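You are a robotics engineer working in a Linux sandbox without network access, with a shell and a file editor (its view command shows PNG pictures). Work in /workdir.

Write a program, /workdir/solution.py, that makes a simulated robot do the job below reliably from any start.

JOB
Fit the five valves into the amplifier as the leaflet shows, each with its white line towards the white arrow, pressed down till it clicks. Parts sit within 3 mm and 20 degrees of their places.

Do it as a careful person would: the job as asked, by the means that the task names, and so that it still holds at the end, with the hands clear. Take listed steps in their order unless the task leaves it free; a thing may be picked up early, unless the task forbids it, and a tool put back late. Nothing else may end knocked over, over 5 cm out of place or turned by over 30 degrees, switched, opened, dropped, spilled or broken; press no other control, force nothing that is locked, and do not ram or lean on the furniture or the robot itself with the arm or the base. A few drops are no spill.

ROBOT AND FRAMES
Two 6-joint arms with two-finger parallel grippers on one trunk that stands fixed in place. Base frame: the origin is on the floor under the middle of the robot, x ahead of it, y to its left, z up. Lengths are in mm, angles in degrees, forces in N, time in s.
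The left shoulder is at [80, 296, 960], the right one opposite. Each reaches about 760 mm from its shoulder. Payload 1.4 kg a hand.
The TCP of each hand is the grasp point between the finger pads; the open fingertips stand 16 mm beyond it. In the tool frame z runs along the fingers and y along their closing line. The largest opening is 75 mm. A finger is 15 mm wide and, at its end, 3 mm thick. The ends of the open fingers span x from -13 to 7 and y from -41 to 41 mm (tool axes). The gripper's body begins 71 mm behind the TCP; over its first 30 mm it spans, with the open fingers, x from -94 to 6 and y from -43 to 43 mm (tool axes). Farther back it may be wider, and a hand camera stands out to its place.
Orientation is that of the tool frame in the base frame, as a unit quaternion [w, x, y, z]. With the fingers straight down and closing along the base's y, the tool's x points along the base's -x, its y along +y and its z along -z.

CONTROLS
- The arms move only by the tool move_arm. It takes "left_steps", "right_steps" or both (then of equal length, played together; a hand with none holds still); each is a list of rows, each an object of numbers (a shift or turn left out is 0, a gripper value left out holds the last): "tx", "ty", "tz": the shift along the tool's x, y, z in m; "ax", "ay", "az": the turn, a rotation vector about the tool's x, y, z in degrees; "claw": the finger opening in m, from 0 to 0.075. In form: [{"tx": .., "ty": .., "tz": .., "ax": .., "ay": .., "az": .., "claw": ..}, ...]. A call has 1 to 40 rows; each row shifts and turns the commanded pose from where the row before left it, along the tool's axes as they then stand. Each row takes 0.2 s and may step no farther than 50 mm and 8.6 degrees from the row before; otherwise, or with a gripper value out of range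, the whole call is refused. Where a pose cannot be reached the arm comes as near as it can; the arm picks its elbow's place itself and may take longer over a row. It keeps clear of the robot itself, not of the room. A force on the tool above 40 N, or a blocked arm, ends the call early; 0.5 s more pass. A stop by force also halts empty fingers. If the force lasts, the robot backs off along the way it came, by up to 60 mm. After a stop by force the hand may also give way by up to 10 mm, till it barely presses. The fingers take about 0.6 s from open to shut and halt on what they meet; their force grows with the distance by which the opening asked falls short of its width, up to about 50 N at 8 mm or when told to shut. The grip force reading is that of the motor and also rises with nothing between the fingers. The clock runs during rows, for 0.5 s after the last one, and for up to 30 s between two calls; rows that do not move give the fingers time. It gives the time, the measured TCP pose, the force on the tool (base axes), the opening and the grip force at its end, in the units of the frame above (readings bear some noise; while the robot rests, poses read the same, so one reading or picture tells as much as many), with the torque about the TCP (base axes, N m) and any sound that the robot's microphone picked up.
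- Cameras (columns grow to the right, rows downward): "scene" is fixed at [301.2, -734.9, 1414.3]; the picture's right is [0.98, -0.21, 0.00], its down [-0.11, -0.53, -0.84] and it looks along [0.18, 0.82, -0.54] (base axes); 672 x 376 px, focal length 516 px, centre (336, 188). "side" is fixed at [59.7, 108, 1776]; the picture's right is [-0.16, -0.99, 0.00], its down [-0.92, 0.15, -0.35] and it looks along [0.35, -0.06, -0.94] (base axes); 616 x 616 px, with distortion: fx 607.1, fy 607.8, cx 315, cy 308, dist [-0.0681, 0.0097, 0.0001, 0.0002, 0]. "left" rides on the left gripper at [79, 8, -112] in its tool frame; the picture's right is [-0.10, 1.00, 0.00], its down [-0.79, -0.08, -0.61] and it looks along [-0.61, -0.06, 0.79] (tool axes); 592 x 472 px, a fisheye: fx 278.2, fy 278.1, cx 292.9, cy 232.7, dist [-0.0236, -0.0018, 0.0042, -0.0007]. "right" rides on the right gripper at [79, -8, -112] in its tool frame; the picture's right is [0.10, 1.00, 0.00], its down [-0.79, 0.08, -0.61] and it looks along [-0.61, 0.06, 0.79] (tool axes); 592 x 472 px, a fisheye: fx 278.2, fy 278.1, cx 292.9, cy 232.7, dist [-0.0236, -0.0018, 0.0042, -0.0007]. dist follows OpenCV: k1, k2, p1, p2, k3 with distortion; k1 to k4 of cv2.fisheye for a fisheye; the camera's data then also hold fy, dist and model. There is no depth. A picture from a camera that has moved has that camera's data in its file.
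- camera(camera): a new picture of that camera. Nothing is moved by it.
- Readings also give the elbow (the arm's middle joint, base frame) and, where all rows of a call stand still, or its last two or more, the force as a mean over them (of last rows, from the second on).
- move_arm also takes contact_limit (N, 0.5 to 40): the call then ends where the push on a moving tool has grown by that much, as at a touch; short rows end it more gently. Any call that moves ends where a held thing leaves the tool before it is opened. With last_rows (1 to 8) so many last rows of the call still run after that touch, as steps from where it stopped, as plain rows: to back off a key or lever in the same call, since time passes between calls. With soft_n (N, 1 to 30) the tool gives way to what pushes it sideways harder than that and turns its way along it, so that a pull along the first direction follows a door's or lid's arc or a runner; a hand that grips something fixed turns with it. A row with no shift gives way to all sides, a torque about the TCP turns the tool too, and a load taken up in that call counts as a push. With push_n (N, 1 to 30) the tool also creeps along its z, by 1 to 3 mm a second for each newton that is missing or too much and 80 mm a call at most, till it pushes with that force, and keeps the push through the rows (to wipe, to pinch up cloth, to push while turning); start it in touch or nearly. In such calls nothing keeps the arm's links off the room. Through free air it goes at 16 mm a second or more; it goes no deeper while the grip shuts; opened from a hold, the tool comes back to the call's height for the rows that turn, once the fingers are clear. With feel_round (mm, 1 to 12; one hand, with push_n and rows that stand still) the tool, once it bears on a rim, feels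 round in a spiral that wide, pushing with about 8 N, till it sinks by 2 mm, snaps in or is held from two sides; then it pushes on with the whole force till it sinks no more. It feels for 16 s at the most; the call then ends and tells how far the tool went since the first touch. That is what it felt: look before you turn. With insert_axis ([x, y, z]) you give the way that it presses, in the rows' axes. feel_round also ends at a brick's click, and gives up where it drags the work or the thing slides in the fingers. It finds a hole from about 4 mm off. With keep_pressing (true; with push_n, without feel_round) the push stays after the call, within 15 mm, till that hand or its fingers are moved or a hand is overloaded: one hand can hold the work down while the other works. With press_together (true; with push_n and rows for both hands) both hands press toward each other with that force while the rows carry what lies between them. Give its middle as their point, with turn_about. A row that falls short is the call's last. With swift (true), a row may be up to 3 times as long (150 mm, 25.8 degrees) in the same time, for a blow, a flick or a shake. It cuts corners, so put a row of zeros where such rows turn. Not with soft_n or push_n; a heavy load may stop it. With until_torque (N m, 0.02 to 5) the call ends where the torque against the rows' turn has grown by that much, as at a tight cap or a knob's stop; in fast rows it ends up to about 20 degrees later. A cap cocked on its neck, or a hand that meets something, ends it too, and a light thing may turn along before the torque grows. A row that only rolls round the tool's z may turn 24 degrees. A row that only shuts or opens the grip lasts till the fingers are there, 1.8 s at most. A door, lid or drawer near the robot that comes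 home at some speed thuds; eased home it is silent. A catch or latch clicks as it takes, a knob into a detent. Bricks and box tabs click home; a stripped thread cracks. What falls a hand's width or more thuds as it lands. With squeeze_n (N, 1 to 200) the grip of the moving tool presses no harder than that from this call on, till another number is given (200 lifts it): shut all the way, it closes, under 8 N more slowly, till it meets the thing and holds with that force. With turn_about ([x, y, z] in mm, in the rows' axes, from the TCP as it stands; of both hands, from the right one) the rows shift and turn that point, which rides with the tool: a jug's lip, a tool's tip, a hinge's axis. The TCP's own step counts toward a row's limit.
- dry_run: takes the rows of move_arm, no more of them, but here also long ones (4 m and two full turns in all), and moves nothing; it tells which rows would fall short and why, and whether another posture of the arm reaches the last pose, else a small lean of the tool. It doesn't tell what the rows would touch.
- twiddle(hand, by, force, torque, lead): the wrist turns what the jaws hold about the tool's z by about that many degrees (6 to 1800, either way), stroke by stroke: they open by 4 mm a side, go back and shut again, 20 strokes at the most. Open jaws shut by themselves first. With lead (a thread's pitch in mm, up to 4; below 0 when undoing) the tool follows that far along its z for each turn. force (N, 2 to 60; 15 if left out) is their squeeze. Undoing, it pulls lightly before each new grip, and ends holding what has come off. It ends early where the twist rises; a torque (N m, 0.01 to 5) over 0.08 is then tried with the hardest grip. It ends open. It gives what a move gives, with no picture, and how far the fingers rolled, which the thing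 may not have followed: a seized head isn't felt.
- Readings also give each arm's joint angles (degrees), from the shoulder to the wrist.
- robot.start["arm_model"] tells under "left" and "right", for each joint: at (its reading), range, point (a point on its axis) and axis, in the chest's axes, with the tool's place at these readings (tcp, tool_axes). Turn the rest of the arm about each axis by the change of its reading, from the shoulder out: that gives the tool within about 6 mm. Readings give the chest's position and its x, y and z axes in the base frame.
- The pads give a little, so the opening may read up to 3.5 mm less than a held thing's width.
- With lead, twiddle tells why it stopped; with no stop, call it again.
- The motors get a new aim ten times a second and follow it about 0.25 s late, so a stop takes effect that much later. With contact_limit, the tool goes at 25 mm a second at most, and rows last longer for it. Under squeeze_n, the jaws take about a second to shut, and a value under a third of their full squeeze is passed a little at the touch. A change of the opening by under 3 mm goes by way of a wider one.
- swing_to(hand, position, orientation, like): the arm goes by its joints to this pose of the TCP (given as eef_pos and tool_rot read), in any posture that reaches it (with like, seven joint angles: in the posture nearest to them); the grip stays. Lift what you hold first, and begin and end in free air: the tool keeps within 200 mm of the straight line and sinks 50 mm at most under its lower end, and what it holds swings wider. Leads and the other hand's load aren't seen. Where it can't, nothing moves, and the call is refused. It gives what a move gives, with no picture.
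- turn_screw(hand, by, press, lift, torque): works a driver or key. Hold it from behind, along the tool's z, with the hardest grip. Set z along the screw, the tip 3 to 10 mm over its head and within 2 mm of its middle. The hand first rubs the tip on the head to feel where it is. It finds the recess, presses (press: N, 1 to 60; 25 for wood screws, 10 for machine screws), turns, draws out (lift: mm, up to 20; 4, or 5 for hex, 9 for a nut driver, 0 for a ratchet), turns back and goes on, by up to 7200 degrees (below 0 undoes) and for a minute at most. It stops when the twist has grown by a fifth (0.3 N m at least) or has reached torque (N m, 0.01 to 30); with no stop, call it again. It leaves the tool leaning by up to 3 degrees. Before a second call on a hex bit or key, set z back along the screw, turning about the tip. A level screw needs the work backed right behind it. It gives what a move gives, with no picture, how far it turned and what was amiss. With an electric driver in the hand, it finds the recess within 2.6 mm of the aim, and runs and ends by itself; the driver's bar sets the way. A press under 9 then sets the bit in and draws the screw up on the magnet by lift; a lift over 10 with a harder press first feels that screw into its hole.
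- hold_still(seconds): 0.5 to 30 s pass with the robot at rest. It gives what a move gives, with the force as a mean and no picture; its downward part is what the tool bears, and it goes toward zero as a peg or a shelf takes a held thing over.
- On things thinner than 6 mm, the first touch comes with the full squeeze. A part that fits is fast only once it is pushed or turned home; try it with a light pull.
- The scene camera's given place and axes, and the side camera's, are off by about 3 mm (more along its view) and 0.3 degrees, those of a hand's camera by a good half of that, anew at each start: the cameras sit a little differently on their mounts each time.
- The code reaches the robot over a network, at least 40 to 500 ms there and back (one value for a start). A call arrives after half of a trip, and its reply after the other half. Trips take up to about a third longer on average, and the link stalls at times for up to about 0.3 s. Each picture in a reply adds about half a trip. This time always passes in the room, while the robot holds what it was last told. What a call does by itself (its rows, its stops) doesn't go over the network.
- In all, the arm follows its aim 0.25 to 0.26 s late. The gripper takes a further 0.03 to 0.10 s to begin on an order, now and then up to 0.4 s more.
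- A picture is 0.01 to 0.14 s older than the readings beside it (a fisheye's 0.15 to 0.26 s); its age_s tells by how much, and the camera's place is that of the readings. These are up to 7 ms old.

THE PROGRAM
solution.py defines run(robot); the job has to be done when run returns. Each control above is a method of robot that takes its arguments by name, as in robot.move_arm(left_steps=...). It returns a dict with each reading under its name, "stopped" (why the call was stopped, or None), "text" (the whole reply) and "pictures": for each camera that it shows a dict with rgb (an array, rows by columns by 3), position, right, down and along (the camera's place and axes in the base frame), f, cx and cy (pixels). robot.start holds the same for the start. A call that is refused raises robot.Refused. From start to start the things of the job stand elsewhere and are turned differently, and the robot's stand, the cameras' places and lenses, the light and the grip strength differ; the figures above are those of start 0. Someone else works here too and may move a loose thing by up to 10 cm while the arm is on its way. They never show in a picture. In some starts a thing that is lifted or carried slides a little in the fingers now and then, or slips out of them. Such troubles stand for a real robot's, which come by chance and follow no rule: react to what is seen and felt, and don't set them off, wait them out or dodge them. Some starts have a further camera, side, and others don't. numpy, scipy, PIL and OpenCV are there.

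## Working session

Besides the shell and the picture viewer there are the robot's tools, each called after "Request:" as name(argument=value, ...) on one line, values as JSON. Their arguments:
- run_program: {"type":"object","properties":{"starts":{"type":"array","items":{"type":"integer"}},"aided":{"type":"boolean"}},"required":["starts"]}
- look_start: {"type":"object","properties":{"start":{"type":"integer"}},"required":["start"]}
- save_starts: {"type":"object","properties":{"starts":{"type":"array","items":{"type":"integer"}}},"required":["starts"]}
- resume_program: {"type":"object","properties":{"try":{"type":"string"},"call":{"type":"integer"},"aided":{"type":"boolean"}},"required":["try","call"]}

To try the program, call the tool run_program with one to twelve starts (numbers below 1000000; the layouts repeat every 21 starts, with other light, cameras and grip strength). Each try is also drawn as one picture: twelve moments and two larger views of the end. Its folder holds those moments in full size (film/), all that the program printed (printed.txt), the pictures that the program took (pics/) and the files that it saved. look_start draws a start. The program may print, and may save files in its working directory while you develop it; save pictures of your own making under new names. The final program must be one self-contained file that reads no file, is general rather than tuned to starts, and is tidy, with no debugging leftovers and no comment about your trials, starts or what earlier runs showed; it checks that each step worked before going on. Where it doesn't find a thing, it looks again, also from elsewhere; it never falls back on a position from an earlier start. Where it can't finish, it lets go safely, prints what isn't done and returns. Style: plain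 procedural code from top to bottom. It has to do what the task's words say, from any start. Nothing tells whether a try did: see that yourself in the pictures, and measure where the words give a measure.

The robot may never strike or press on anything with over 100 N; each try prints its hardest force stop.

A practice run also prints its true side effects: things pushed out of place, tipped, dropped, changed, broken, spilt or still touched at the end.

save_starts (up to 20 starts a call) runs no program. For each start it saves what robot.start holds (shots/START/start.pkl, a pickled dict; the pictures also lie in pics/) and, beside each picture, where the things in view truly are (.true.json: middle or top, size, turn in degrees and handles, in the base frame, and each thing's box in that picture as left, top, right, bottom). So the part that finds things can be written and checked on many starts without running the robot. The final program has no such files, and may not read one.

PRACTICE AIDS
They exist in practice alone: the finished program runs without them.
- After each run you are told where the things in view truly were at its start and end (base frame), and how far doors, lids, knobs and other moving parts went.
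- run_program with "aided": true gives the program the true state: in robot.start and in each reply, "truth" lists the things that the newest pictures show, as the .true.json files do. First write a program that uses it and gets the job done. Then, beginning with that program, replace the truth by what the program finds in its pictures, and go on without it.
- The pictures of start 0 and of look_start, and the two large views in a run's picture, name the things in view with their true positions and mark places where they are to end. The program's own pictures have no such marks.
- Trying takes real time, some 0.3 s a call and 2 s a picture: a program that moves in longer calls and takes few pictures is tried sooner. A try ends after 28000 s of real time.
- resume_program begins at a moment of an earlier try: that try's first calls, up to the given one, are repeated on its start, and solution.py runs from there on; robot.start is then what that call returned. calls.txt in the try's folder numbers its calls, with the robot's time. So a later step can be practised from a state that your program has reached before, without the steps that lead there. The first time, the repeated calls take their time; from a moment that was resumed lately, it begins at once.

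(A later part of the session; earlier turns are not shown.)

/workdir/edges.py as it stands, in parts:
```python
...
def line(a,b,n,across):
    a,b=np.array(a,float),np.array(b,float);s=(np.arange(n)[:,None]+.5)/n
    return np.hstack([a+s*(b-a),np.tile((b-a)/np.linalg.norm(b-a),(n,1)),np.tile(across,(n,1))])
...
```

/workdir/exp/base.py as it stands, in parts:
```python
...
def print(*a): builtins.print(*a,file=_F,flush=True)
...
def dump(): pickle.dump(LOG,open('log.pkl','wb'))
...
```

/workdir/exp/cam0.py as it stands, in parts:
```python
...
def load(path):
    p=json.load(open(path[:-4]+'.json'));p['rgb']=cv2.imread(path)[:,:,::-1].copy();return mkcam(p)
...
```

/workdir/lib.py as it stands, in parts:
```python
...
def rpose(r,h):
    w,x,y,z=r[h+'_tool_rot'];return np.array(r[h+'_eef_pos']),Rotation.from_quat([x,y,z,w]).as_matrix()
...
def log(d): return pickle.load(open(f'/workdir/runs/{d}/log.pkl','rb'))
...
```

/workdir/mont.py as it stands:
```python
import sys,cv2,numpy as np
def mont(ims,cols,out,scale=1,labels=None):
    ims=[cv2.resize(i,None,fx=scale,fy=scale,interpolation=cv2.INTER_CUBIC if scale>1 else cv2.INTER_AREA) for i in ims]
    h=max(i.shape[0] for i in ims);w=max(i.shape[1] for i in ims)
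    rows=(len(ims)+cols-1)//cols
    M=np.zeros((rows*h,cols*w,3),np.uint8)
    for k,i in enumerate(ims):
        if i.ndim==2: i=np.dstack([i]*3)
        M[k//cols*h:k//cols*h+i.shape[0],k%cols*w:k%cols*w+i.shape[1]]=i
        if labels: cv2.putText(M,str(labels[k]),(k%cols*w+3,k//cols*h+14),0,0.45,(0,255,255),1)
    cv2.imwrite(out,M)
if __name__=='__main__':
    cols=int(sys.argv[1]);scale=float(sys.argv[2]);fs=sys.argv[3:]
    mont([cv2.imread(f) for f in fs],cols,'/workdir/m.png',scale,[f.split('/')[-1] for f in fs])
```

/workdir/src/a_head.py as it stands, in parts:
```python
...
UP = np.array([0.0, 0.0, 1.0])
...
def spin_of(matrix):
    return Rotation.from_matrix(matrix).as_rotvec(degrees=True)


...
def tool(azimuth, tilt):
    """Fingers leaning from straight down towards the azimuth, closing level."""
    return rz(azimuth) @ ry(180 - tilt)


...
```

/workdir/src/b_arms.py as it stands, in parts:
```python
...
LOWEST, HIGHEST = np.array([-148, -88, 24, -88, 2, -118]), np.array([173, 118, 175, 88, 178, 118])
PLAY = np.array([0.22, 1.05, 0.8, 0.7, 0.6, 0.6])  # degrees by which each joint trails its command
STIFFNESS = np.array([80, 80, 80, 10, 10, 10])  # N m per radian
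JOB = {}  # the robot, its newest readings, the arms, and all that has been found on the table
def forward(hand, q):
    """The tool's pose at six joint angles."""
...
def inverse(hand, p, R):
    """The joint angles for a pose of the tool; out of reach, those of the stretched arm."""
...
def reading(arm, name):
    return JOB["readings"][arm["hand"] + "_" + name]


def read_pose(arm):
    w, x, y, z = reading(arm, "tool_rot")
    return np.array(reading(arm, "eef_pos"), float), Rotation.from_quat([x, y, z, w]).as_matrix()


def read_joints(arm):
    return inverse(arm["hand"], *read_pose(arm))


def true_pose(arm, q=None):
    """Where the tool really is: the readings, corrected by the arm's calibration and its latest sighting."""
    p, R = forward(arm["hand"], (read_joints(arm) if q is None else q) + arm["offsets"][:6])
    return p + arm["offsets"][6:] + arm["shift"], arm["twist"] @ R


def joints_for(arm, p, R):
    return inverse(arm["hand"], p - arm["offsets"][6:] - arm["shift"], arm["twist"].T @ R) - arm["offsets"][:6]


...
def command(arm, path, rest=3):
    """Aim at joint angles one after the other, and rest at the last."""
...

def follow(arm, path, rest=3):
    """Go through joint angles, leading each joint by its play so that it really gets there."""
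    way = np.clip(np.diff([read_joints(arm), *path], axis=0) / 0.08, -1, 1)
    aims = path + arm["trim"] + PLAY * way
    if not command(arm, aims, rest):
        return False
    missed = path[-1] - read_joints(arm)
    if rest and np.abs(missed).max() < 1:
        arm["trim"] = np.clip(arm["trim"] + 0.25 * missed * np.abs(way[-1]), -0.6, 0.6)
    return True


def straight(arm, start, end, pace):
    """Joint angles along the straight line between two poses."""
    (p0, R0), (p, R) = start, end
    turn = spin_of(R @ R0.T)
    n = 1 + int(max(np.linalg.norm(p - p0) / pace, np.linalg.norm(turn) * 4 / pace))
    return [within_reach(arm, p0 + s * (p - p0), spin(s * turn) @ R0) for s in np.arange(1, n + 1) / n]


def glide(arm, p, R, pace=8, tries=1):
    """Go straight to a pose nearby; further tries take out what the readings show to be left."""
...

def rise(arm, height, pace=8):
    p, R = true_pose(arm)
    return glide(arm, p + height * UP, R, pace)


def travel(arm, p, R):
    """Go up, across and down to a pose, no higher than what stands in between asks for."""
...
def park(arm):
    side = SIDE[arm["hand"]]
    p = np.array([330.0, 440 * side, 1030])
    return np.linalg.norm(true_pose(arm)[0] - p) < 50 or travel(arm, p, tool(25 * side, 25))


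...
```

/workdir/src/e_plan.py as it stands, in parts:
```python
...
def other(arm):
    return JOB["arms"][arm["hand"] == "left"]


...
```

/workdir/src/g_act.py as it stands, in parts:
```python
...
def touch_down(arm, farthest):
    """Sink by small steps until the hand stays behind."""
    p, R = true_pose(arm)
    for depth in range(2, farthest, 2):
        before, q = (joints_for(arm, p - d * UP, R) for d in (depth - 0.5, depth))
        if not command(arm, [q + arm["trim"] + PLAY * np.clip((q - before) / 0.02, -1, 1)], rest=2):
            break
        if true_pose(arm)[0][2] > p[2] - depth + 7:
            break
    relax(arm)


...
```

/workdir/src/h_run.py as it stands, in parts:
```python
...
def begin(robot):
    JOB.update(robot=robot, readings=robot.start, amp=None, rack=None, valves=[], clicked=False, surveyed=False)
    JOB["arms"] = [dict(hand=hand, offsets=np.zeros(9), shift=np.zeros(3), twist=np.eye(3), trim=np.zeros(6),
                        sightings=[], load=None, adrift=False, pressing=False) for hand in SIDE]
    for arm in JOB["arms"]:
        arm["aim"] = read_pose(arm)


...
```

```bash
cd /workdir && sed -n 191,300p runs/022_start136/log.txt | grep -v ' pic ' | cut -c1-170 | sed -E 's/array//g; s/ +/ /g' | head -70
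```

```text
 414.0 insert right 1
 427.6 land right [ 628.3 -101.6 820. ] [-1. 0. 0.]
 427.6 load [-2.6 1. 21. ] ax [1. 0.3] ln -1 [0.48, 0.48] g [25.8 0.8 41.8] w 19.7 err [ 1.2 0.1 -0. ] tilt 2 z 841 dyaw -2
 433.6 load [-1.2 2.9 3.3] ax [ 1.1 -0. ] ln 0 [0.48, 0.48] g [25.9 0.7 42.2] w 19.7 err [ 1.5 -0.2 -0.7] tilt 1 z 824 dyaw -2
 438.5 load [ 3.2 3.4 11.2] ax [-1.1 -0.2] ln 0 [0.47, 0.47] g [25.5 0.8 41.9] w 19.7 err [ 0.9 0.4 -0.8] tilt 1 z 832 dyaw -2
 443.3 load [-3.3 0.7 0.4] ax [1.4 0.4] ln -0 [0.43, 0.43] g [25.6 0.9 41.9] w 19.7 err [ 0.6 -0.2 -0.6] tilt 1 z 821 dyaw -2
 447.1 load [ 0.3 1.4 15.1] ax [-0.8 0.1] ln 0 [0.47, 0.47] g [25.6 0.6 42.2] w 19.7 err [ 1.2 -0.5 0.1] tilt 1 z 835 dyaw -2
 452.2 load [ 4.7 2.4 16.6] ax [-1.7 -0.3] ln 1 [0.48, 0.48] g [25.1 0.9 42.7] w 19.7 err [ 1.1 0.3 -0.4] tilt 1 z 837 dyaw -1
 457.3 load [0.1 0.6 8.5] ax [ 0.3 -0.1] ln 0 [0.47, 0.47] g [25.4 1. 42.2] w 19.7 err [ 1.5 -0.5 -0.5] tilt 1 z 829 dyaw -2
 461.2 load [ 1.7 0.4 -1.7] ax [-2.7 -0.1] ln 0 [0.44, 0.44] g [24.1 0.8 43.5] w 19.7 err [ 1.7 0.3 -0.7] tilt 2 z 819 dyaw -1
 461.2 press_home right [ 628.3 -101.6 820. ] [-1. 0. 0.]
 464.4 press 2 bend 2 [-3. -0.2 0.3] [-0.6 -0.2 0.4] [-6.7, -2.0, -1.1]
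 466.0 press 4 bend 3 [-7.1 -1.7 -3.3] [-1. 1.1 0.3] [-11.3, -2.8, 0.2]
 467.5 press 6 bend 5 [-6.6 -1.4 -4.1] [-1. 1.1 0.3] [7.1, 3.5, 8.2]
 469.0 press 8 bend 8 [-6.5 -1.4 -4.8] [-1. 1.1 0.3] [3.5, 1.2, 8.8]
 469.0 load [-5.9 -1.7 -1.2] ax [1.2 0.3] ln -1 [0.4, 0.4] g [24. 1.3 43.5] w 19.7 err [ 2. 0.2 -1.2] tilt 2 z 819 dyaw -2
 472.5 load [-5.9 -2. -0.9] ax [1.6 0.7] ln 0 [0.5, 0.51] g [24.4 1. 43.3] w 19.7 err [ 1.3 0.2 -0.9] tilt 2 z 820 dyaw -1
 476.1 land right [ 628.3 -101.6 820. ] [-1. 0. 0.]
 476.1 load [-8.2 -3. 0.1] ax [2. 1.] ln 0 [0.51, 0.52] g [24.7 0.6 43.2] w 19.7 err [ 1.2 0.2 -0.9] tilt 3 z 820 dyaw -1
 479.4 load [-12.3 -4.6 -0.2] ax [2.3 1.2] ln 1 [0.52, 0.53] g [24.4 0.9 42.7] w 19.7 err [ 1.3 0.6 -0.3] tilt 4 z 820 dyaw 0
 482.7 load [-12.7 -4.9 5.1] ax [2. 1.] ln 0 [0.51, 0.52] g [24.7 1. 42.8] w 19.7 err [0.7 0.2 0.1] tilt 3 z 825 dyaw -1
 487.8 load [-5. -1.8 1.2] ax [0.9 0.4] ln -0 [0.52, 0.52] g [24.6 1. 42.5] w 19.7 err [ 0.7 0.2 -0.8] tilt 2 z 821 dyaw 0
 491.2 load [-6.3 -2.5 7.8] ax [0.6 0.4] ln -0 [0.53, 0.54] g [24.4 0.7 42.3] w 19.7 err [ 0.4 -0.5 -0.2] tilt 2 z 828 dyaw 0
 495.8 load [-3. -1.6 0.2] ax [0.1 0.4] ln 0 [0.52, 0.53] g [24.7 0.5 42.1] w 19.7 err [ 0.5 -0.5 -0.8] tilt 1 z 820 dyaw 0
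 499.2 load [-6.9 -3. 1.7] ax [0.7 0.2] ln -0 [0.36, 0.36] g [23.8 0.9 43.1] w 19.7 err [ 0.8 -0.2 -0.3] tilt 2 z 822 dyaw 0
 503.0 load [-12.1 -4.9 3.3] ax [1.6 0.6] ln -0 [0.38, 0.38] g [24.6 0.8 42.6] w 19.7 err [ 1.2 -0. -0.8] tilt 3 z 823 dyaw 0
 508.0 load [ 1.1 -0.7 15.7] ax [-1.1 -0.4] ln -0 [0.47, 0.47] g [24.6 0.7 41.9] w 19.7 err [ 0.9 0.2 -0.3] tilt 0 z 836 dyaw 0
 513.4 load [ 0.5 -1. 10. ] ax [-0.5 -0.5] ln -1 [0.46, 0.46] g [24.5 0.9 43.3] w 19.7 err [ 1.6 -0.3 -1. ] tilt 0 z 831 dyaw -1
 518.4 load [ 1.8 -0.6 11.4] ax [-1.6 -0.7] ln -1 [0.47, 0.47] g [24.3 0.7 42.7] w 19.7 err [ 1.3 0. -0.6] tilt 0 z 832 dyaw -1
 523.2 load [ 9.9 3.1 22.2] ax [-3.1 -0.9] ln -0 [0.48, 0.48] g [24.1 0.6 42.7] w 19.7 err [ 1.6 -0.2 -0.9] tilt 2 z 842 dyaw 0
 528.4 load [-4.1 -1.2 11.7] ax [ 0.1 -0.3] ln -0 [0.53, 0.54] g [24.7 0.8 42.6] w 19.7 err [ 1.4 0.4 -0.3] tilt 1 z 832 dyaw 0
 532.9 load [-1.9 0.2 10.9] ax [-0.2 -0.7] ln -1 [0.53, 0.54] g [24.7 0.6 42.3] w 19.7 err [ 1.3 -0.3 -0.1] tilt 1 z 831 dyaw -2
 537.5 load [-8.1 -2.6 1.9] ax [1.1 0.3] ln -0 [0.51, 0.51] g [24.7 0.7 42.4] w 19.7 err [ 0.9 0.2 -0.1] tilt 3 z 821 dyaw -1
 540.9 load [-7.7 -2.6 11. ] ax [2.6 0.5] ln -1 [0.38, 0.34] g [25.7 0.4 42.1] w 19.7 err [ 0.9 -0.6 -0. ] tilt 2 z 831 dyaw -2
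 546.2 load [-3.3 -1.2 -0.8] ax [ 0.5 -0.1] ln -0 [0.4, 0.4] g [24. 0.8 43.7] w 19.7 err [ 1.3 0.6 -0.8] tilt 2 z 820 dyaw 0
 550.0 load [-7.4 -2.6 -0.7] ax [1.5 0.1] ln -0 [0.48, 0.49] g [24.2 1.1 43.3] w 19.7 err [ 1.7 0.2 -0.7] tilt 2 z 820 dyaw 0
 553.4 load [-8.9 -3.4 -0.6] ax [1.1 0.2] ln -1 [0.37, 0.37] g [24. 0.8 43.5] w 19.7 err [ 1.1 0.4 -0.6] tilt 3 z 820 dyaw -1
 557.1 load [-8.7 -3.6 10. ] ax [3.7 1.3] ln -1 [0.36, 0.33] g [25.4 0.5 41.9] w 19.7 err [ 1.6 -0.3 -0. ] tilt 2 z 830 dyaw -1
 562.1 load [-0.9 -0.5 -1.5] ax [1.3 0.5] ln 1 [0.39, 0.39] g [25.2 0.7 42.5] w 19.7 err [ 2. 0.6 -0.6] tilt 3 z 818 dyaw 0
 562.1 press_home right [ 628.3 -101.6 820. ] [-1. 0. 0.]
 565.5 press 2 bend 2 [-1.2 0.4 -3.9] [0.2 0.2 0.4] [8.1, 2.6, 3.6]
 567.1 press 4 bend 5 [-2. 1. -5.2] [0.2 0.2 0.5] [7.8, 2.4, 7.2]
 568.6 press 6 bend 7 [-1.7 0.3 -6.8] [0.2 0.2 0.5] [6.3, 1.9, 7.3]
 570.2 press 8 bend 10 [-2.2 -0.3 -8.4] [0.2 0.4 0.4] [-1.4, -0.3, 6.8]
 570.2 load [-1.2 -0.6 -3.8] ax [-0.2 0. ] ln 0 [0.38, 0.38] g [25.5 0.6 42.2] w 19.7 err [ 1.1 0.4 -0.8] tilt 5 z 816 dyaw -1
```

```bash
cd /workdir && ls -la runs/022_start136 | head -20; sed -n 300,306p runs/022_start136/calls.txt | cut -c1-400; ls exp; cat exp/e18*.py 2>/dev/null | head -60
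```

```text
total 137592
drwxr-xr-x  4 agent agent      4096 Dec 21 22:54 .
drwxr-xr-x 51 agent agent      4096 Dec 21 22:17 ..
-rw-r--r--  1 agent agent     22355 Jan  1  1970 calls.txt
drwxr-xr-x  2 agent agent      4096 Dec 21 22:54 film
-rw-r--r--  1 agent agent   1632403 Jan  1  1970 film.png
-rw-r--r--  1 agent agent 139029582 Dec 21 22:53 log.pkl
-rw-r--r--  1 agent agent     74515 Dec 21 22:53 log.txt
drwxr-xr-x  2 agent agent     28672 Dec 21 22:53 pics
-rw-r--r--  1 agent agent        35 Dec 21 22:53 printed.txt
-rw-r--r--  1 agent agent     73665 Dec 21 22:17 solution.py
300 506.4 s move_arm
301 508.0 s move_arm
302 508.2 s camera
303 508.7 s camera
304 511.6 s move_arm
305 513.4 s move_arm
306 513.7 s camera
aid.py
base.py
cam0.py
dbg.py
e1.py
e10.py
e11.py
e12.py
e2.py
e21.py
e3.py
e4.py
e5.py
e6.py
e7.py
e8.py
e9.py
kin0.py
```

```bash
cd /workdir && cat build.sh && cat > exp/e30.py <<'EOF'

import pickle
def run(robot):
    begin(robot)
    left, right = JOB["arms"]
    rng = np.random.default_rng(int(robot.start['left_eef_pos'][0] * 10))
    D = []
    def cmd(arm, path, rest, tag, target=None):
        q0 = read_joints(arm); ok = command(arm, path, rest)
        D.append(dict(hand=arm['hand'], tag=tag, q0=q0, path=np.array(path), q=read_joints(arm), ok=ok, target=target, rest=rest, t=JOB['readings']['time_s']))
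    for arm, poses in ((right, [((627, -100, 930), 15, 48), ((577, -50, 930), 25, 40), ((527, -150, 930), 15, 30), ((400, -100, 930), -30, 35)]),
                       (left, [((627, 0, 930), -30, 55), ((527, 0, 930), -30, 40)])):
        park(other(arm))
        for n, (p, az, t) in enumerate(poses):
            p, R = np.array(p, float), tool(az, t)
            travel(arm, p, R)
            q = joints_for(arm, p, R)
            # slow staircase of all joints
            sign = np.array([1, -1, 1, 1, 1, 1])
            for s in list(np.arange(0, 2.6, 0.25)) + list(np.arange(2.5, -2.1, -0.25)) + list(np.arange(-2, 0.1, 0.25)):
                cmd(arm, [q + s * sign * (0.5, 1, 1, 1, 1, 1)], 1, ('stair', n))
            # landing-like moves with varied lead
            for i in range(36):
                goal = p + rng.normal(0, 3, 3)
                path = np.array(straight(arm, true_pose(arm), (goal, R), 8))
                way = np.clip(np.diff([read_joints(arm), *path], axis=0) / 0.08, -1, 1)
                cmd(arm, path + PLAY * rng.uniform(0.8, 1.7, 6) * way, 3, ('move', n), path[-1])
    pickle.dump(D, open('d.pkl', 'wb'))
EOF
./build.sh exp/e30.py
```

```text
#!/bin/bash
# ./build.sh [extra files, appended in order]
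cd /workdir; cat src/[a-z]_*.py "$@" > solution.py; python3 -c "compile(open('solution.py').read(),'s','exec')" && wc -l solution.py
1404 solution.py
```

Request:
run_program(starts=[0,1,3], aided=true)

```text
start 0: the program ran to its end; ended at 711 s after 466 calls; force stops 0; side effects: none; picture: runs/023_start0/film.png
truly, at the start (base frame, mm): small preamp valve middle [401.0, 137.0, 809.0], turned -61.0 degrees; small preamp valve middle [394.0, 247.0, 809.0], turned -116.0 degrees; brown based power valve middle [315.0, 124.0, 803.0], turned 92.0 degrees; brown based power valve middle [598.0, 198.0, 776.0], turned 101.0 degrees; tall rectifier valve middle [344.0, 37.0, 814.0], turned 103.0 degrees; valve rack middle [443.0, 198.0, 774.0], turned -86.0 degrees; valve amplifier middle [550.0, -150.0, 815.0], turned -90.0 degrees; memory stick middle [595.0, 335.0, 764.0], turned 70.0 degrees
truly, at the end (base frame, mm): small preamp valve middle [401.0, 137.0, 809.0], turned -61.0 degrees; small preamp valve middle [394.0, 247.0, 809.0], turned -116.0 degrees; brown based power valve middle [315.0, 124.0, 803.0], turned 92.0 degrees; brown based power valve middle [598.0, 198.0, 776.0], turned 101.0 degrees; tall rectifier valve middle [344.0, 37.0, 814.0], turned 103.0 degrees; valve amplifier middle [550.0, -150.0, 815.0], turned -90.0 degrees; valve rack middle [443.0, 198.0, 774.0], turned -86.0 degrees; amplifier leaflet middle [775.0, -90.0, 893.0], turned -90.0 degrees; echo pedal footswitch middle [594.0, -485.0, 806.0], slid to -0.0 (shut 0.0, open 2.0); drive pedal footswitch middle [594.0, -365.0, 806.0], slid to -0.0 (shut 0.0, open 2.0); memory stick middle [595.0, 335.0, 764.0], turned 70.0 degrees; echo pedal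 middle [630.0, -485.0, 778.0], turned -90.0 degrees; drive gain knob middle [666.0, -348.0, 803.0], turned to 135.0 degrees (shut 0.0, open 270.0); drive pedal middle [630.0, -365.0, 778.0], turned -90.0 degrees; echo time knob middle [666.0, -468.0, 803.0], turned to 135.0 degrees (shut 0.0, open 270.0); echo mix knob middle [666.0, -502.0, 803.0], turned to 135.0 degrees (shut 0.0, open 270.0)
truly, parts that move: mouse button slides from 0 (shut) to 1 (open) mm: -0 at the start, -0 to -0 on the way, -0 at the end; scroll wheel turns from 0 (shut) to 360 (open) degrees: 0 at the start, 0 to 0 on the way, 0 at the end; forward arrow key slides from 0 (shut) to 2 (open) mm: -0 at the start, -0 to -0 on the way, -0 at the end; second shift key slides from 0 (shut) to 2 (open) mm: -0 at the start, -0 to -0 on the way, -0 at the end; down arrow key slides from 0 (shut) to 2 (open) mm: -0 at the start, -0 to -0 on the way, -0 at the end; enter key slides from 0 (shut) to 2 (open) mm: -0 at the start, -0 to -0 on the way, -0 at the end; drive gain knob turns from 0 (shut) to 270 (open) degrees: 135 at the start, 135 to 135 on the way, 135 at the end; drive pedal footswitch slides from 0 (shut) to 2 (open) mm: -0 at the start, -0 to -0 on the way, -0 at the end

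start 1: the program ran to its end; ended at 626 s after 466 calls; force stops 0; side effects: none; picture: runs/023_start1/film.png
truly, at the start (base frame, mm): small preamp valve middle [387.0, 138.0, 809.0], turned -65.0 degrees; small preamp valve middle [386.0, 248.0, 809.0], turned -120.0 degrees; brown based power valve middle [333.0, 313.0, 803.0], turned 63.0 degrees; brown based power valve middle [317.0, 138.0, 803.0], turned 95.0 degrees; tall rectifier valve middle [565.0, 172.0, 814.0], turned -140.0 degrees; drive pedal footswitch middle [594.0, -315.0, 806.0], slid to -0.0 (shut 0.0, open 2.0); echo pedal footswitch middle [594.0, -435.0, 806.0], slid to -0.0 (shut 0.0, open 2.0); drive pedal middle [630.0, -315.0, 778.0], turned -90.0 degrees; valve amplifier middle [550.0, -100.0, 815.0], turned -90.0 degrees; drive gain knob middle [666.0, -298.0, 803.0], turned to 135.0 degrees (shut 0.0, open 270.0); drive tone knob middle [666.0, -332.0, 803.0], turned to 135.0 degrees (shut 0.0, open 270.0); valve rack middle [431.0, 196.0, 774.0], turned -90.0 degrees; echo pedal middle [630.0, -435.0, 778.0], turned -90.0 degrees; echo time knob middle [666.0, -418.0, 803.0], turned to 135.0 degrees (shut 0.0, open 270.0); echo mix knob middle [666.0, -452.0, 803.0], turned to 135.0 degrees (shut 0.0, open 270.0); patch lead plug middle [699.0, -331.0, 778.0], turned -90.0 degrees
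truly, at the end (base frame, mm): small preamp valve middle [387.0, 138.0, 809.0], turned -65.0 degrees; small preamp valve middle [386.0, 248.0, 809.0], turned -120.0 degrees; brown based power valve middle [333.0, 313.0, 803.0], turned 63.0 degrees; brown based power valve middle [317.0, 138.0, 803.0], turned 95.0 degrees; tall rectifier valve middle [565.0, 172.0, 814.0], turned -140.0 degrees; valve amplifier middle [550.0, -100.0, 815.0], turned -90.0 degrees; amplifier leaflet middle [775.0, -40.0, 893.0], turned -90.0 degrees; valve rack middle [431.0, 196.0, 774.0], turned -90.0 degrees; drive pedal footswitch middle [594.0, -315.0, 806.0], slid to -0.0 (shut 0.0, open 2.0); echo pedal footswitch middle [594.0, -435.0, 806.0], slid to -0.0 (shut 0.0, open 2.0); drive gain knob middle [666.0, -298.0, 803.0], turned to 135.0 degrees (shut 0.0, open 270.0); drive pedal middle [630.0, -315.0, 778.0], turned -90.0 degrees; drive tone knob middle [666.0, -332.0, 803.0], turned to 135.0 degrees (shut 0.0, open 270.0); echo pedal middle [630.0, -435.0, 778.0], turned -90.0 degrees; patch lead plug middle [699.0, -331.0, 778.0], turned -90.0 degrees; echo time knob middle [666.0, -418.0, 803.0], turned to 135.0 degrees (shut 0.0, open 270.0)
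truly, parts that move: drive pedal footswitch slides from 0 (shut) to 2 (open) mm: -0 at the start, -0 to -0 on the way, -0 at the end; echo pedal footswitch slides from 0 (shut) to 2 (open) mm: -0 at the start, -0 to -0 on the way, -0 at the end; drive gain knob turns from 0 (shut) to 270 (open) degrees: 135 at the start, 135 to 135 on the way, 135 at the end; drive tone knob turns from 0 (shut) to 270 (open) degrees: 135 at the start, 135 to 135 on the way, 135 at the end; echo time knob turns from 0 (shut) to 270 (open) degrees: 135 at the start, 135 to 135 on the way, 135 at the end; echo mix knob turns from 0 (shut) to 270 (open) degrees: 135 at the start, 135 to 135 on the way, 135 at the end; spray bottle trigger turns from 0 (shut) to 20 (open) degrees: -0 at the start, -0 to -0 on the way, -0 at the end; mouse button slides from 0 (shut) to 1 (open) mm: -0 at the start, -0 to -0 on the way, -0 at the end

start 3: the program ran to its end; ended at 695 s after 466 calls; force stops 0; side effects: none; picture: runs/023_start3/film.png
truly, at the start (base frame, mm): small preamp valve middle [543.0, 177.0, 809.0], turned -58.0 degrees; small preamp valve middle [529.0, 287.0, 809.0], turned -113.0 degrees; brown based power valve middle [661.0, 334.0, 803.0], turned -7.0 degrees; brown based power valve middle [422.0, 190.0, 803.0], turned -114.0 degrees; tall rectifier valve middle [469.0, 311.0, 814.0], turned -15.0 degrees; valve rack middle [581.0, 241.0, 774.0], turned -83.0 degrees; computer mouse middle [247.0, 643.0, 783.0], turned 8.0 degrees; forward arrow key middle [115.0, 614.0, 769.0], slid to -0.0 (shut 0.0, open 2.0); mouse button middle [235.0, 666.0, 794.0], slid to -0.0 (shut 0.0, open 1.0); down arrow key middle [97.0, 613.0, 769.0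], slid to -0.0 (shut 0.0, open 2.0); second shift key middle [107.0, 632.0, 770.0], slid to -0.0 (shut 0.0, open 2.0); scroll wheel middle [247.0, 679.0, 786.0], turned to 0.0 degrees (shut 0.0, open 360.0)
truly, at the end (base frame, mm): small preamp valve middle [543.0, 177.0, 809.0], turned -58.0 degrees; small preamp valve middle [529.0, 287.0, 809.0], turned -113.0 degrees; brown based power valve middle [661.0, 334.0, 803.0], turned -7.0 degrees; brown based power valve middle [422.0, 190.0, 803.0], turned -114.0 degrees; tall rectifier valve middle [469.0, 311.0, 814.0], turned -15.0 degrees; valve amplifier middle [650.0, -100.0, 815.0], turned -90.0 degrees; valve rack middle [581.0, 241.0, 774.0], turned -83.0 degrees; amplifier leaflet middle [875.0, -40.0, 893.0], turned -90.0 degrees; drive pedal footswitch middle [694.0, -315.0, 806.0], slid to -0.0 (shut 0.0, open 2.0); drive gain knob middle [766.0, -298.0, 803.0], turned to 135.0 degrees (shut 0.0, open 270.0); drive pedal middle [730.0, -315.0, 778.0], turned -90.0 degrees; drive tone knob middle [766.0, -332.0, 803.0], turned to 135.0 degrees (shut 0.0, open 270.0)
truly, parts that move: forward arrow key slides from 0 (shut) to 2 (open) mm: -0 at the start, -0 to -0 on the way, -0 at the end; mouse button slides from 0 (shut) to 1 (open) mm: -0 at the start, -0 to -0 on the way, -0 at the end; down arrow key slides from 0 (shut) to 2 (open) mm: -0 at the start, -0 to -0 on the way, -0 at the end; second shift key slides from 0 (shut) to 2 (open) mm: -0 at the start, -0 to -0 on the way, -0 at the end; scroll wheel turns from 0 (shut) to 360 (open) degrees: 0 at the start, 0 to 0 on the way, 0 at the end; enter key slides from 0 (shut) to 2 (open) mm: -0 at the start, -0 to -0 on the way, -0 at the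 end; hash key slides from 0 (shut) to 2 (open) mm: -0 at the start, -0 to -0 on the way, -0 at the end; drive pedal footswitch slides from 0 (shut) to 2 (open) mm: -0 at the start, -0 to -0 on the way, -0 at the end
```

```bash
cd /workdir && cat > t39.py <<'EOF'
from lib import *
np.set_printoptions(precision=2)
img=np.full((1200,1680,3),255,np.uint8)
for si,s in enumerate((0,1,3)):
    D=pickle.load(open(f'runs/023_start{s}/d.pkl','rb'))
    for row,(h,n) in enumerate((('right',0),('right',1),('right',2),('right',3),('left',0),('left',1))):
        S=[d for d in D if d['hand']==h and d['tag']==('stair',n)]
        A=np.array([d['path'][-1] for d in S]);Q=np.array([d['q'] for d in S]);q0=A[0]
        for j in range(6):
            o=np.array([j*280+140,row*200+100]);P=(np.c_[(A-q0)[:,j]*45,-(Q-q0)[:,j]*35]+o).astype(np.int32)
            cv2.polylines(img,[P],False,[(0,0,255),(0,150,0),(255,0,0)][si],1,cv2.LINE_AA)
            cv2.line(img,tuple((o+(-90,70)).tolist()),tuple((o+(112,-87)).tolist()),(180,180,180))
        M=[d for d in D if d['hand']==h and d['tag']==('move',n)]
        dq=np.array([d['q']-d['q0'] for d in M]);lag=np.array([d['path'][-1]-d['q'] for d in M])
        up=[lag[dq[:,j]>.1,j] for j in range(6)];dn=[lag[dq[:,j]<-.1,j] for j in range(6)]
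        print(s,h[0],n,q0.round(),'half',np.array([(np.median(u)-np.median(d))/2 for u,d in zip(up,dn)]),'mid',np.array([(np.median(u)+np.median(d))/2 for u,d in zip(up,dn)]),'sd',np.array([(u.std()+d.std())/2 for u,d in zip(up,dn)]))
cv2.imwrite('m.png',img)
EOF
OMP_NUM_THREADS=1 python3 t39.py
```

```text
0 r 0 [20. 44. 67. 22. 94.  4.] half [0.26 1.51 0.67 0.8  0.57 0.56] mid [ 0.07 -0.19  0.05 -0.19  0.01  0.05] sd [0.14 0.53 0.36 0.47 0.27 0.18]
0 r 1 [26. 43. 62. 34. 91.  1.] half [0.3  1.57 0.72 0.98 0.63 0.65] mid [ 0.02 -0.14 -0.06 -0.15 -0.04  0.02] sd [0.16 0.2  0.38 0.31 0.15 0.16]
0 r 2 [18. 31. 78. 41. 92.  3.] half [0.37 1.34 0.77 0.83 0.58 0.57] mid [-0.   -0.27  0.08 -0.25 -0.12  0.03] sd [0.14 0.36 0.18 0.29 0.2  0.14]
0 r 3 [ 39.  18.  96.  51. 122.  64.] half [0.36 1.11 0.78 0.73 0.79 0.61] mid [ 0.01 -0.2   0.02 -0.21 -0.01 -0.09] sd [0.12 0.16 0.24 0.2  0.36 0.19]
0 l 0 [27. 49. 61. 15. 88. -1.] half [0.25 1.51 0.88 0.72 0.58 0.52] mid [ 0.03 -0.13 -0.21 -0.08  0.16 -0.03] sd [0.1  0.75 0.41 0.25 0.16 0.12]
0 l 1 [33. 38. 71. 31. 92.  2.] half [0.23 1.53 0.84 0.6  0.59 0.58] mid [ 0.02 -0.1  -0.15 -0.21  0.04 -0.09] sd [0.13 0.2  0.33 0.25 0.27 0.18]
1 r 0 [20. 44. 67. 22. 94.  4.] half [0.24 1.6  0.85 0.78 0.64 0.54] mid [ 0.01 -0.33  0.11 -0.27  0.05  0.04] sd [0.11 0.2  0.41 0.42 0.19 0.17]
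1 r 1 [26. 43. 62. 34. 91.  1.] half [0.2  1.54 0.65 0.72 0.57 0.54] mid [-0.02 -0.18  0.11 -0.31  0.08  0.13] sd [0.15 0.68 0.48 0.31 0.23 0.13]
1 r 2 [18. 31. 78. 41. 92.  3.] half [0.24 1.43 0.73 0.68 0.63 0.62] mid [ 0.06 -0.29  0.01 -0.2  -0.05  0.15] sd [0.11 0.23 0.3  0.25 0.16 0.13]
1 r 3 [ 39.  18.  96.  51. 122.  64.] half [0.21 1.23 0.8  0.56 0.76 0.54] mid [ 0.07 -0.23 -0.17  0.08  0.01  0.2 ] sd [0.14 0.18 0.3  0.27 0.18 0.19]
1 l 0 [27. 49. 61. 15. 88. -1.] half [0.24 1.66 0.71 0.8  0.58 0.44] mid [ 0.07 -0.34 -0.01 -0.27 -0.03  0.02] sd [0.12 0.9  0.39 0.29 0.16 0.13]
1 l 1 [33. 38. 71. 31. 92.  2.] half [0.25 1.47 0.7  0.58 0.49 0.44] mid [ 0.08 -0.39  0.08 -0.3  -0.03 -0.  ] sd [0.11 0.26 0.31 0.29 0.18 0.14]
3 r 0 [20. 44. 67. 22. 94.  4.] half [0.29 1.54 0.88 0.86 0.61 0.59] mid [-0.03 -0.14 -0.24 -0.   -0.02 -0.1 ] sd [0.1  0.19 0.41 0.32 0.21 0.15]
3 r 1 [26. 43. 62. 34. 91.  1.] half [0.28 1.53 0.83 0.71 0.59 0.59] mid [ 0.   -0.01 -0.47  0.15  0.04 -0.06] sd [0.11 0.25 0.55 0.46 0.37 0.13]
3 r 2 [18. 31. 78. 41. 92.  3.] half [0.27 1.32 0.82 0.73 0.63 0.58] mid [-0.04 -0.1  -0.25 -0.01  0.01 -0.05] sd [0.13 0.21 0.32 0.32 0.21 0.14]
3 r 3 [ 39.  18.  96.  51. 122.  64.] half [0.28 1.13 0.84 0.65 0.67 0.6 ] mid [-0.06 -0.02 -0.25 -0.16  0.2  -0.14] sd [0.09 0.16 0.23 0.25 0.3  0.14]
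3 l 0 [27. 49. 61. 15. 88. -1.] half [0.25 1.58 0.9  0.93 0.56 0.43] mid [ 0.02 -0.27 -0.12 -0.08  0.14 -0.08] sd [0.1  0.53 0.34 0.28 0.22 0.1 ]
3 l 1 [33. 38. 71. 31. 92.  2.] half [0.24 1.43 0.83 0.78 0.69 0.4 ] mid [-0.03 -0.16 -0.13 -0.16  0.01 -0.07] sd [0.1  0.34 0.44 0.27 0.18 0.18]
```

View /workdir/m.png

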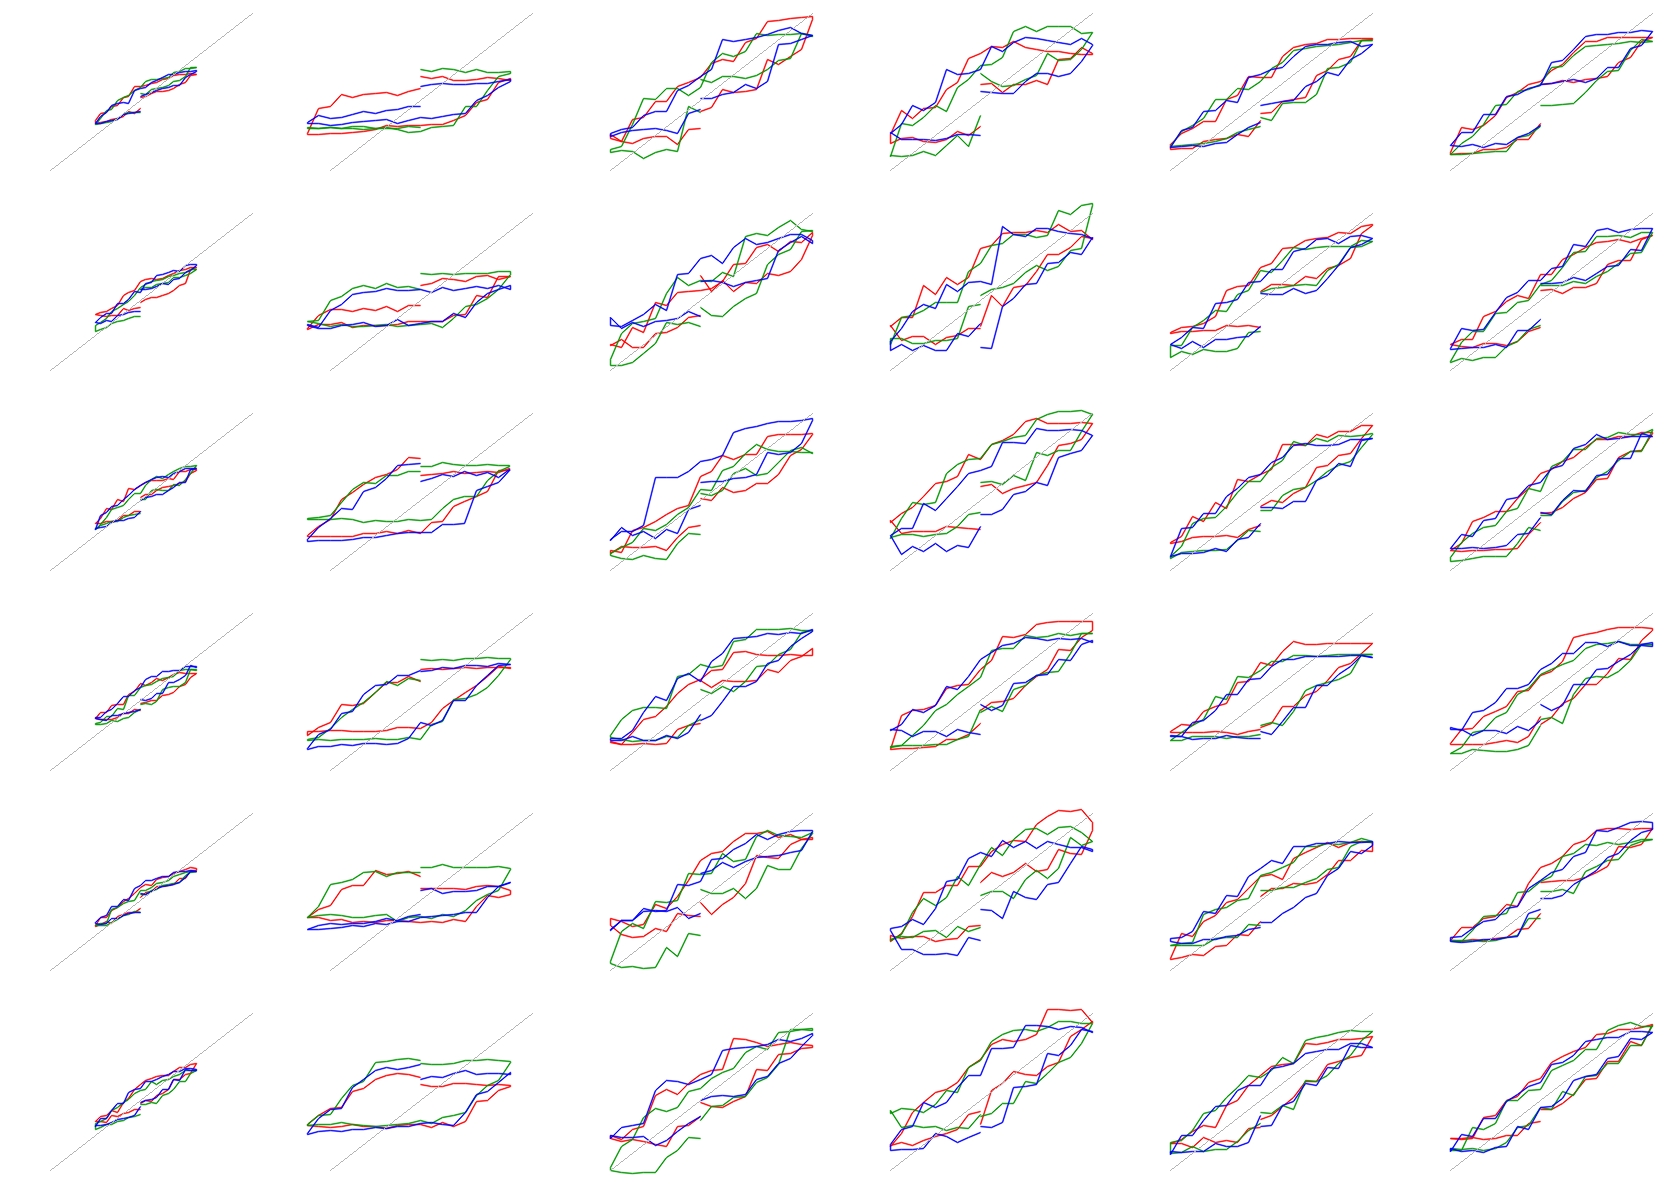

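```bash
cd /workdir && cat > t40.py <<'EOF'
from lib import *
np.set_printoptions(precision=3)
for d in ('014_start42','014_start61'):
    L=log(d);E=[];A=[];Q=[]
    for r in L:
        if 'last' not in r: continue
        for h in ('left','right'):
            p,R=rpose(r['last'],h);q=np.delete(r['last'][h+'_joint angles'],2);p2,R2=forward(h,q);E.append(p2-p);A.append(spin_of(R2@R.T));Q.append(inverse(h,p,R)-q)
    print(len(E),np.mean(E,0),np.std(E,0),np.mean(A,0),np.std(A,0),np.mean(Q,0),np.std(Q,0))
print(r['last'].keys())
EOF
OMP_NUM_THREADS=1 python3 t40.py
```

```text
38 [ 0.021 -0.031  0.001] [0.174 0.236 0.235] [-0.01   0.001 -0.013] [0.053 0.057 0.059] [-0.008 -0.005  0.006  0.006 -0.009 -0.018] [0.053 0.052 0.087 0.078 0.071 0.066]
38 [0.002 0.025 0.017] [0.184 0.269 0.298] [-0.001  0.008 -0.012] [0.057 0.06  0.071] [ 0.011 -0.008  0.011 -0.02   0.001  0.018] [0.052 0.061 0.076 0.076 0.064 0.083]
dict_keys(['stopped', 'time_s', 'left_eef_pos', 'left_tool_rot', 'left_ft_force', 'left_mean force', 'left_wrist_torque', 'left_gripper_width', 'left_gripper_force', 'left_joint angles', 'left_elbow', 'right_eef_pos', 'right_tool_rot', 'right_ft_force', 'right_mean force', 'right_wrist_torque', 'right_gripper_width', 'right_gripper_force', 'right_joint angles', 'right_elbow', "left joints allow a turn about the tool's z of", 'chest position', 'chest axes', 'tag', 'cmd'])
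```

```bash
cd /workdir && cp -r src src_v2 && python3 - <<'EOF'
import re
p='src/b_arms.py';s=open(p).read()
s=s.replace('''PLAY = np.array([0.22, 1.05, 0.8, 0.7, 0.6, 0.6])  # degrees by which each joint trails its command
''','''SCATTER = np.array([0.1, 0.15, 0.15, 0.15, 0.15, 0.15])  # degrees by which a joint's place of rest varies
''')
s=s.replace('''    return inverse(arm["hand"], *read_pose(arm))
''','''    return np.delete(reading(arm, "joint angles"), 2)


def play(q):
    """The degrees by which each joint trails its command; the shoulder's friction grows with its load."""
    return np.array([0.26, 0.85 + np.sin(np.radians(abs(q[1]))), 0.8, 0.72, 0.6, 0.55])
''')
s=s.replace('''    aims = path + arm["trim"] + PLAY * way
    if not command(arm, aims, rest):
''','''    if not command(arm, path + arm["trim"] + play(path[-1]) * way, rest):
''')
s=s.replace('''def rise(arm''','''def jacobian(arm, point):
    """How a point in the tool frame shifts, and the tool turns, for a degree of each joint."""
    p, R = true_pose(arm)
    poses = [true_pose(arm, read_joints(arm) + 0.01 * e) for e in np.eye(6)]
    return np.array([np.r_[p1 - p + (R1 - R) @ point, spin_of(R1 @ R.T)] for p1, R1 in poses]).T / 0.01


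def nudge(arm, point, place, attitude, slack):
    """Bring a point in the tool frame a little way to a place. Each joint that moves adds its own scatter,
    so only those move that are needed, given the slack in position and attitude."""
    (p, R), J = true_pose(arm), jacobian(arm, point) / np.c_[slack]
    error, options = np.r_[place - p - R @ point, spin_of(attitude @ R.T)] / slack, []
    for moving in product((0, 1), repeat=6):
        step = np.linalg.lstsq(np.vstack([J * moving, 0.1 * np.eye(6)]), np.r_[error, np.zeros(6)], rcond=None)[0]
        options.append((np.sum((error - J @ step) ** 2) + np.sum((J * moving * SCATTER) ** 2), step))
    step = min(options, key=lambda option: option[0])[1]
    n = 1 + int(np.abs(step).max())
    return follow(arm, np.clip(read_joints(arm) + np.outer(np.arange(1, n + 1) / n, step), LOWEST + 4, HIGHEST - 4), least=0.02)


def rise(arm''')
s=s.replace('def follow(arm, path, rest=3):','def follow(arm, path, rest=3, least=0.08):').replace('axis=0) / 0.08, -1, 1)','axis=0) / least, -1, 1)')
open(p,'w').write(s)
p='src/g_act.py';s=open(p).read()
s=s.replace('PLAY * np.clip','play(q) * np.clip')
open(p,'w').write(s)
p='src/h_run.py';s=open(p).read()
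s=s.replace('trim=np.zeros(6),','trim=np.array([0, -0.2, 0, -0.15, 0, 0]),')
open(p,'w').write(s)
EOF
cat > exp/e31.py <<'EOF'

import pickle
def run(robot):
    begin(robot)
    left, right = JOB["arms"]
    rng = np.random.default_rng(int(robot.start['left_eef_pos'][0] * 10))
    D, C = [], []
    _command = command
    def cmd(arm, path, rest=3):
        q0 = read_joints(arm); ok = _command(arm, path, rest)
        C.append(dict(hand=arm['hand'], q0=q0, path=np.array(path), q=read_joints(arm), ik=inverse(arm['hand'], *read_pose(arm)), tag=len(D)))
        return ok
    globals()['command'] = cmd
    point = np.array([30, 0, 45.])
    for arm, poses in ((right, [((627, -100, 930), 15, 48), ((527, -150, 930), 15, 30)]), (left, [((627, 0, 930), -30, 55)])):
        park(other(arm))
        for n, (p, az, t) in enumerate(poses):
            p, R = np.array(p, float), tool(az, t)
            travel(arm, p, R)
            for i in range(28):
                goal = p + rng.normal(0, 2.5, 3); foot = goal + R @ point; E = []
                for k in range(4):
                    if k == 3: foot = foot - 8 * UP; goal = goal - 8 * UP
                    if i % 2: nudge(arm, point, foot, R, np.array([0.7, 0.7, 2, 1, 1, 3]))
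                    else: glide(arm, goal, R, pace=8 if k < 3 else 2.5)
                    p1, R1 = true_pose(arm); E.append(np.r_[p1 + R1 @ point - foot, spin_of(R1 @ R.T)])
                D.append(dict(hand=arm['hand'], n=n, way=i % 2, E=np.array(E), trim=arm['trim']))
    pickle.dump((D, C), open('d.pkl', 'wb'))
EOF
./build.sh exp/e31.py
```

```text
1428 solution.py
```

Request:
run_program(starts=[1,3], aided=true)

```text
start 1: the program ran to its end; ended at 558 s after 346 calls; force stops 0; side effects: none; picture: runs/024_start1/film.png
truly, at the start (base frame, mm): small preamp valve middle [387.0, 138.0, 809.0], turned -65.0 degrees; small preamp valve middle [386.0, 248.0, 809.0], turned -120.0 degrees; brown based power valve middle [333.0, 313.0, 803.0], turned 63.0 degrees; brown based power valve middle [317.0, 138.0, 803.0], turned 95.0 degrees; tall rectifier valve middle [565.0, 172.0, 814.0], turned -140.0 degrees; drive pedal footswitch middle [594.0, -315.0, 806.0], slid to -0.0 (shut 0.0, open 2.0); echo pedal footswitch middle [594.0, -435.0, 806.0], slid to -0.0 (shut 0.0, open 2.0); drive pedal middle [630.0, -315.0, 778.0], turned -90.0 degrees; valve amplifier middle [550.0, -100.0, 815.0], turned -90.0 degrees; drive gain knob middle [666.0, -298.0, 803.0], turned to 135.0 degrees (shut 0.0, open 270.0); drive tone knob middle [666.0, -332.0, 803.0], turned to 135.0 degrees (shut 0.0, open 270.0); valve rack middle [431.0, 196.0, 774.0], turned -90.0 degrees; echo pedal middle [630.0, -435.0, 778.0], turned -90.0 degrees; echo time knob middle [666.0, -418.0, 803.0], turned to 135.0 degrees (shut 0.0, open 270.0); echo mix knob middle [666.0, -452.0, 803.0], turned to 135.0 degrees (shut 0.0, open 270.0); patch lead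 plug middle [699.0, -331.0, 778.0], turned -90.0 degrees
truly, at the end (base frame, mm): small preamp valve middle [387.0, 138.0, 809.0], turned -65.0 degrees; small preamp valve middle [386.0, 248.0, 809.0], turned -120.0 degrees; brown based power valve middle [333.0, 313.0, 803.0], turned 63.0 degrees; brown based power valve middle [317.0, 138.0, 803.0], turned 95.0 degrees; tall rectifier valve middle [565.0, 172.0, 814.0], turned -140.0 degrees; amplifier leaflet middle [775.0, -40.0, 893.0], turned -90.0 degrees; valve amplifier middle [550.0, -100.0, 815.0], turned -90.0 degrees; valve rack middle [431.0, 196.0, 774.0], turned -90.0 degrees; drive gain knob middle [666.0, -298.0, 803.0], turned to 135.0 degrees (shut 0.0, open 270.0); echo pedal footswitch middle [594.0, -435.0, 806.0], slid to -0.0 (shut 0.0, open 2.0); drive pedal footswitch middle [594.0, -315.0, 806.0], slid to -0.0 (shut 0.0, open 2.0); drive pedal middle [630.0, -315.0, 778.0], turned -90.0 degrees; lid middle [950.0, -140.0, 970.0], turned 0.0 degrees; water bottle middle [950.0, -140.0, 866.0], turned 0.0 degrees; drive tone knob middle [666.0, -332.0, 803.0], turned to 135.0 degrees (shut 0.0, open 270.0); patch lead plug middle [699.0, -331.0, 778.0], turned -90.0 degrees
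truly, parts that move: drive pedal footswitch slides from 0 (shut) to 2 (open) mm: -0 at the start, -0 to -0 on the way, -0 at the end; echo pedal footswitch slides from 0 (shut) to 2 (open) mm: -0 at the start, -0 to -0 on the way, -0 at the end; drive gain knob turns from 0 (shut) to 270 (open) degrees: 135 at the start, 135 to 135 on the way, 135 at the end; drive tone knob turns from 0 (shut) to 270 (open) degrees: 135 at the start, 135 to 135 on the way, 135 at the end; echo time knob turns from 0 (shut) to 270 (open) degrees: 135 at the start, 135 to 135 on the way, 135 at the end; echo mix knob turns from 0 (shut) to 270 (open) degrees: 135 at the start, 135 to 135 on the way, 135 at the end; spray bottle trigger turns from 0 (shut) to 20 (open) degrees: -0 at the start, -0 to -0 on the way, -0 at the end; mouse button slides from 0 (shut) to 1 (open) mm: -0 at the start, -0 to -0 on the way, -0 at the end

start 3: the program ran to its end; ended at 615 s after 346 calls; force stops 0; side effects: none; picture: runs/024_start3/film.png
truly, at the start (base frame, mm): small preamp valve middle [543.0, 177.0, 809.0], turned -58.0 degrees; small preamp valve middle [529.0, 287.0, 809.0], turned -113.0 degrees; brown based power valve middle [661.0, 334.0, 803.0], turned -7.0 degrees; brown based power valve middle [422.0, 190.0, 803.0], turned -114.0 degrees; tall rectifier valve middle [469.0, 311.0, 814.0], turned -15.0 degrees; valve rack middle [581.0, 241.0, 774.0], turned -83.0 degrees; computer mouse middle [247.0, 643.0, 783.0], turned 8.0 degrees; forward arrow key middle [115.0, 614.0, 769.0], slid to -0.0 (shut 0.0, open 2.0); mouse button middle [235.0, 666.0, 794.0], slid to -0.0 (shut 0.0, open 1.0); down arrow key middle [97.0, 613.0, 769.0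], slid to -0.0 (shut 0.0, open 2.0); second shift key middle [107.0, 632.0, 770.0], slid to -0.0 (shut 0.0, open 2.0); scroll wheel middle [247.0, 679.0, 786.0], turned to 0.0 degrees (shut 0.0, open 360.0)
truly, at the end (base frame, mm): small preamp valve middle [543.0, 177.0, 809.0], turned -58.0 degrees; small preamp valve middle [529.0, 287.0, 809.0], turned -113.0 degrees; brown based power valve middle [661.0, 334.0, 803.0], turned -7.0 degrees; brown based power valve middle [422.0, 190.0, 803.0], turned -114.0 degrees; tall rectifier valve middle [469.0, 311.0, 814.0], turned -15.0 degrees; valve amplifier middle [650.0, -100.0, 815.0], turned -90.0 degrees; amplifier leaflet middle [875.0, -40.0, 893.0], turned -90.0 degrees; valve rack middle [581.0, 241.0, 774.0], turned -83.0 degrees; drive pedal footswitch middle [694.0, -315.0, 806.0], slid to -0.0 (shut 0.0, open 2.0); drive gain knob middle [766.0, -298.0, 803.0], turned to 135.0 degrees (shut 0.0, open 270.0); drive pedal middle [730.0, -315.0, 778.0], turned -90.0 degrees; drive tone knob middle [766.0, -332.0, 803.0], turned to 135.0 degrees (shut 0.0, open 270.0); patch lead plug middle [799.0, -331.0, 778.0], turned -90.0 degrees; memory stick middle [695.0, 385.0, 764.0], turned 70.0 degrees; lid middle [1050.0, -140.0, 970.0], turned 0.0 degrees; water bottle middle [1050.0, -140.0, 866.0], turned 0.0 degrees
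truly, parts that move: forward arrow key slides from 0 (shut) to 2 (open) mm: -0 at the start, -0 to -0 on the way, -0 at the end; mouse button slides from 0 (shut) to 1 (open) mm: -0 at the start, -0 to -0 on the way, -0 at the end; down arrow key slides from 0 (shut) to 2 (open) mm: -0 at the start, -0 to -0 on the way, -0 at the end; second shift key slides from 0 (shut) to 2 (open) mm: -0 at the start, -0 to -0 on the way, -0 at the end; scroll wheel turns from 0 (shut) to 360 (open) degrees: 0 at the start, 0 to 0 on the way, 0 at the end; enter key slides from 0 (shut) to 2 (open) mm: -0 at the start, -0 to -0 on the way, -0 at the end; hash key slides from 0 (shut) to 2 (open) mm: -0 at the start, -0 to -0 on the way, -0 at the end; drive pedal footswitch slides from 0 (shut) to 2 (open) mm: -0 at the start, -0 to -0 on the way, -0 at the end
```

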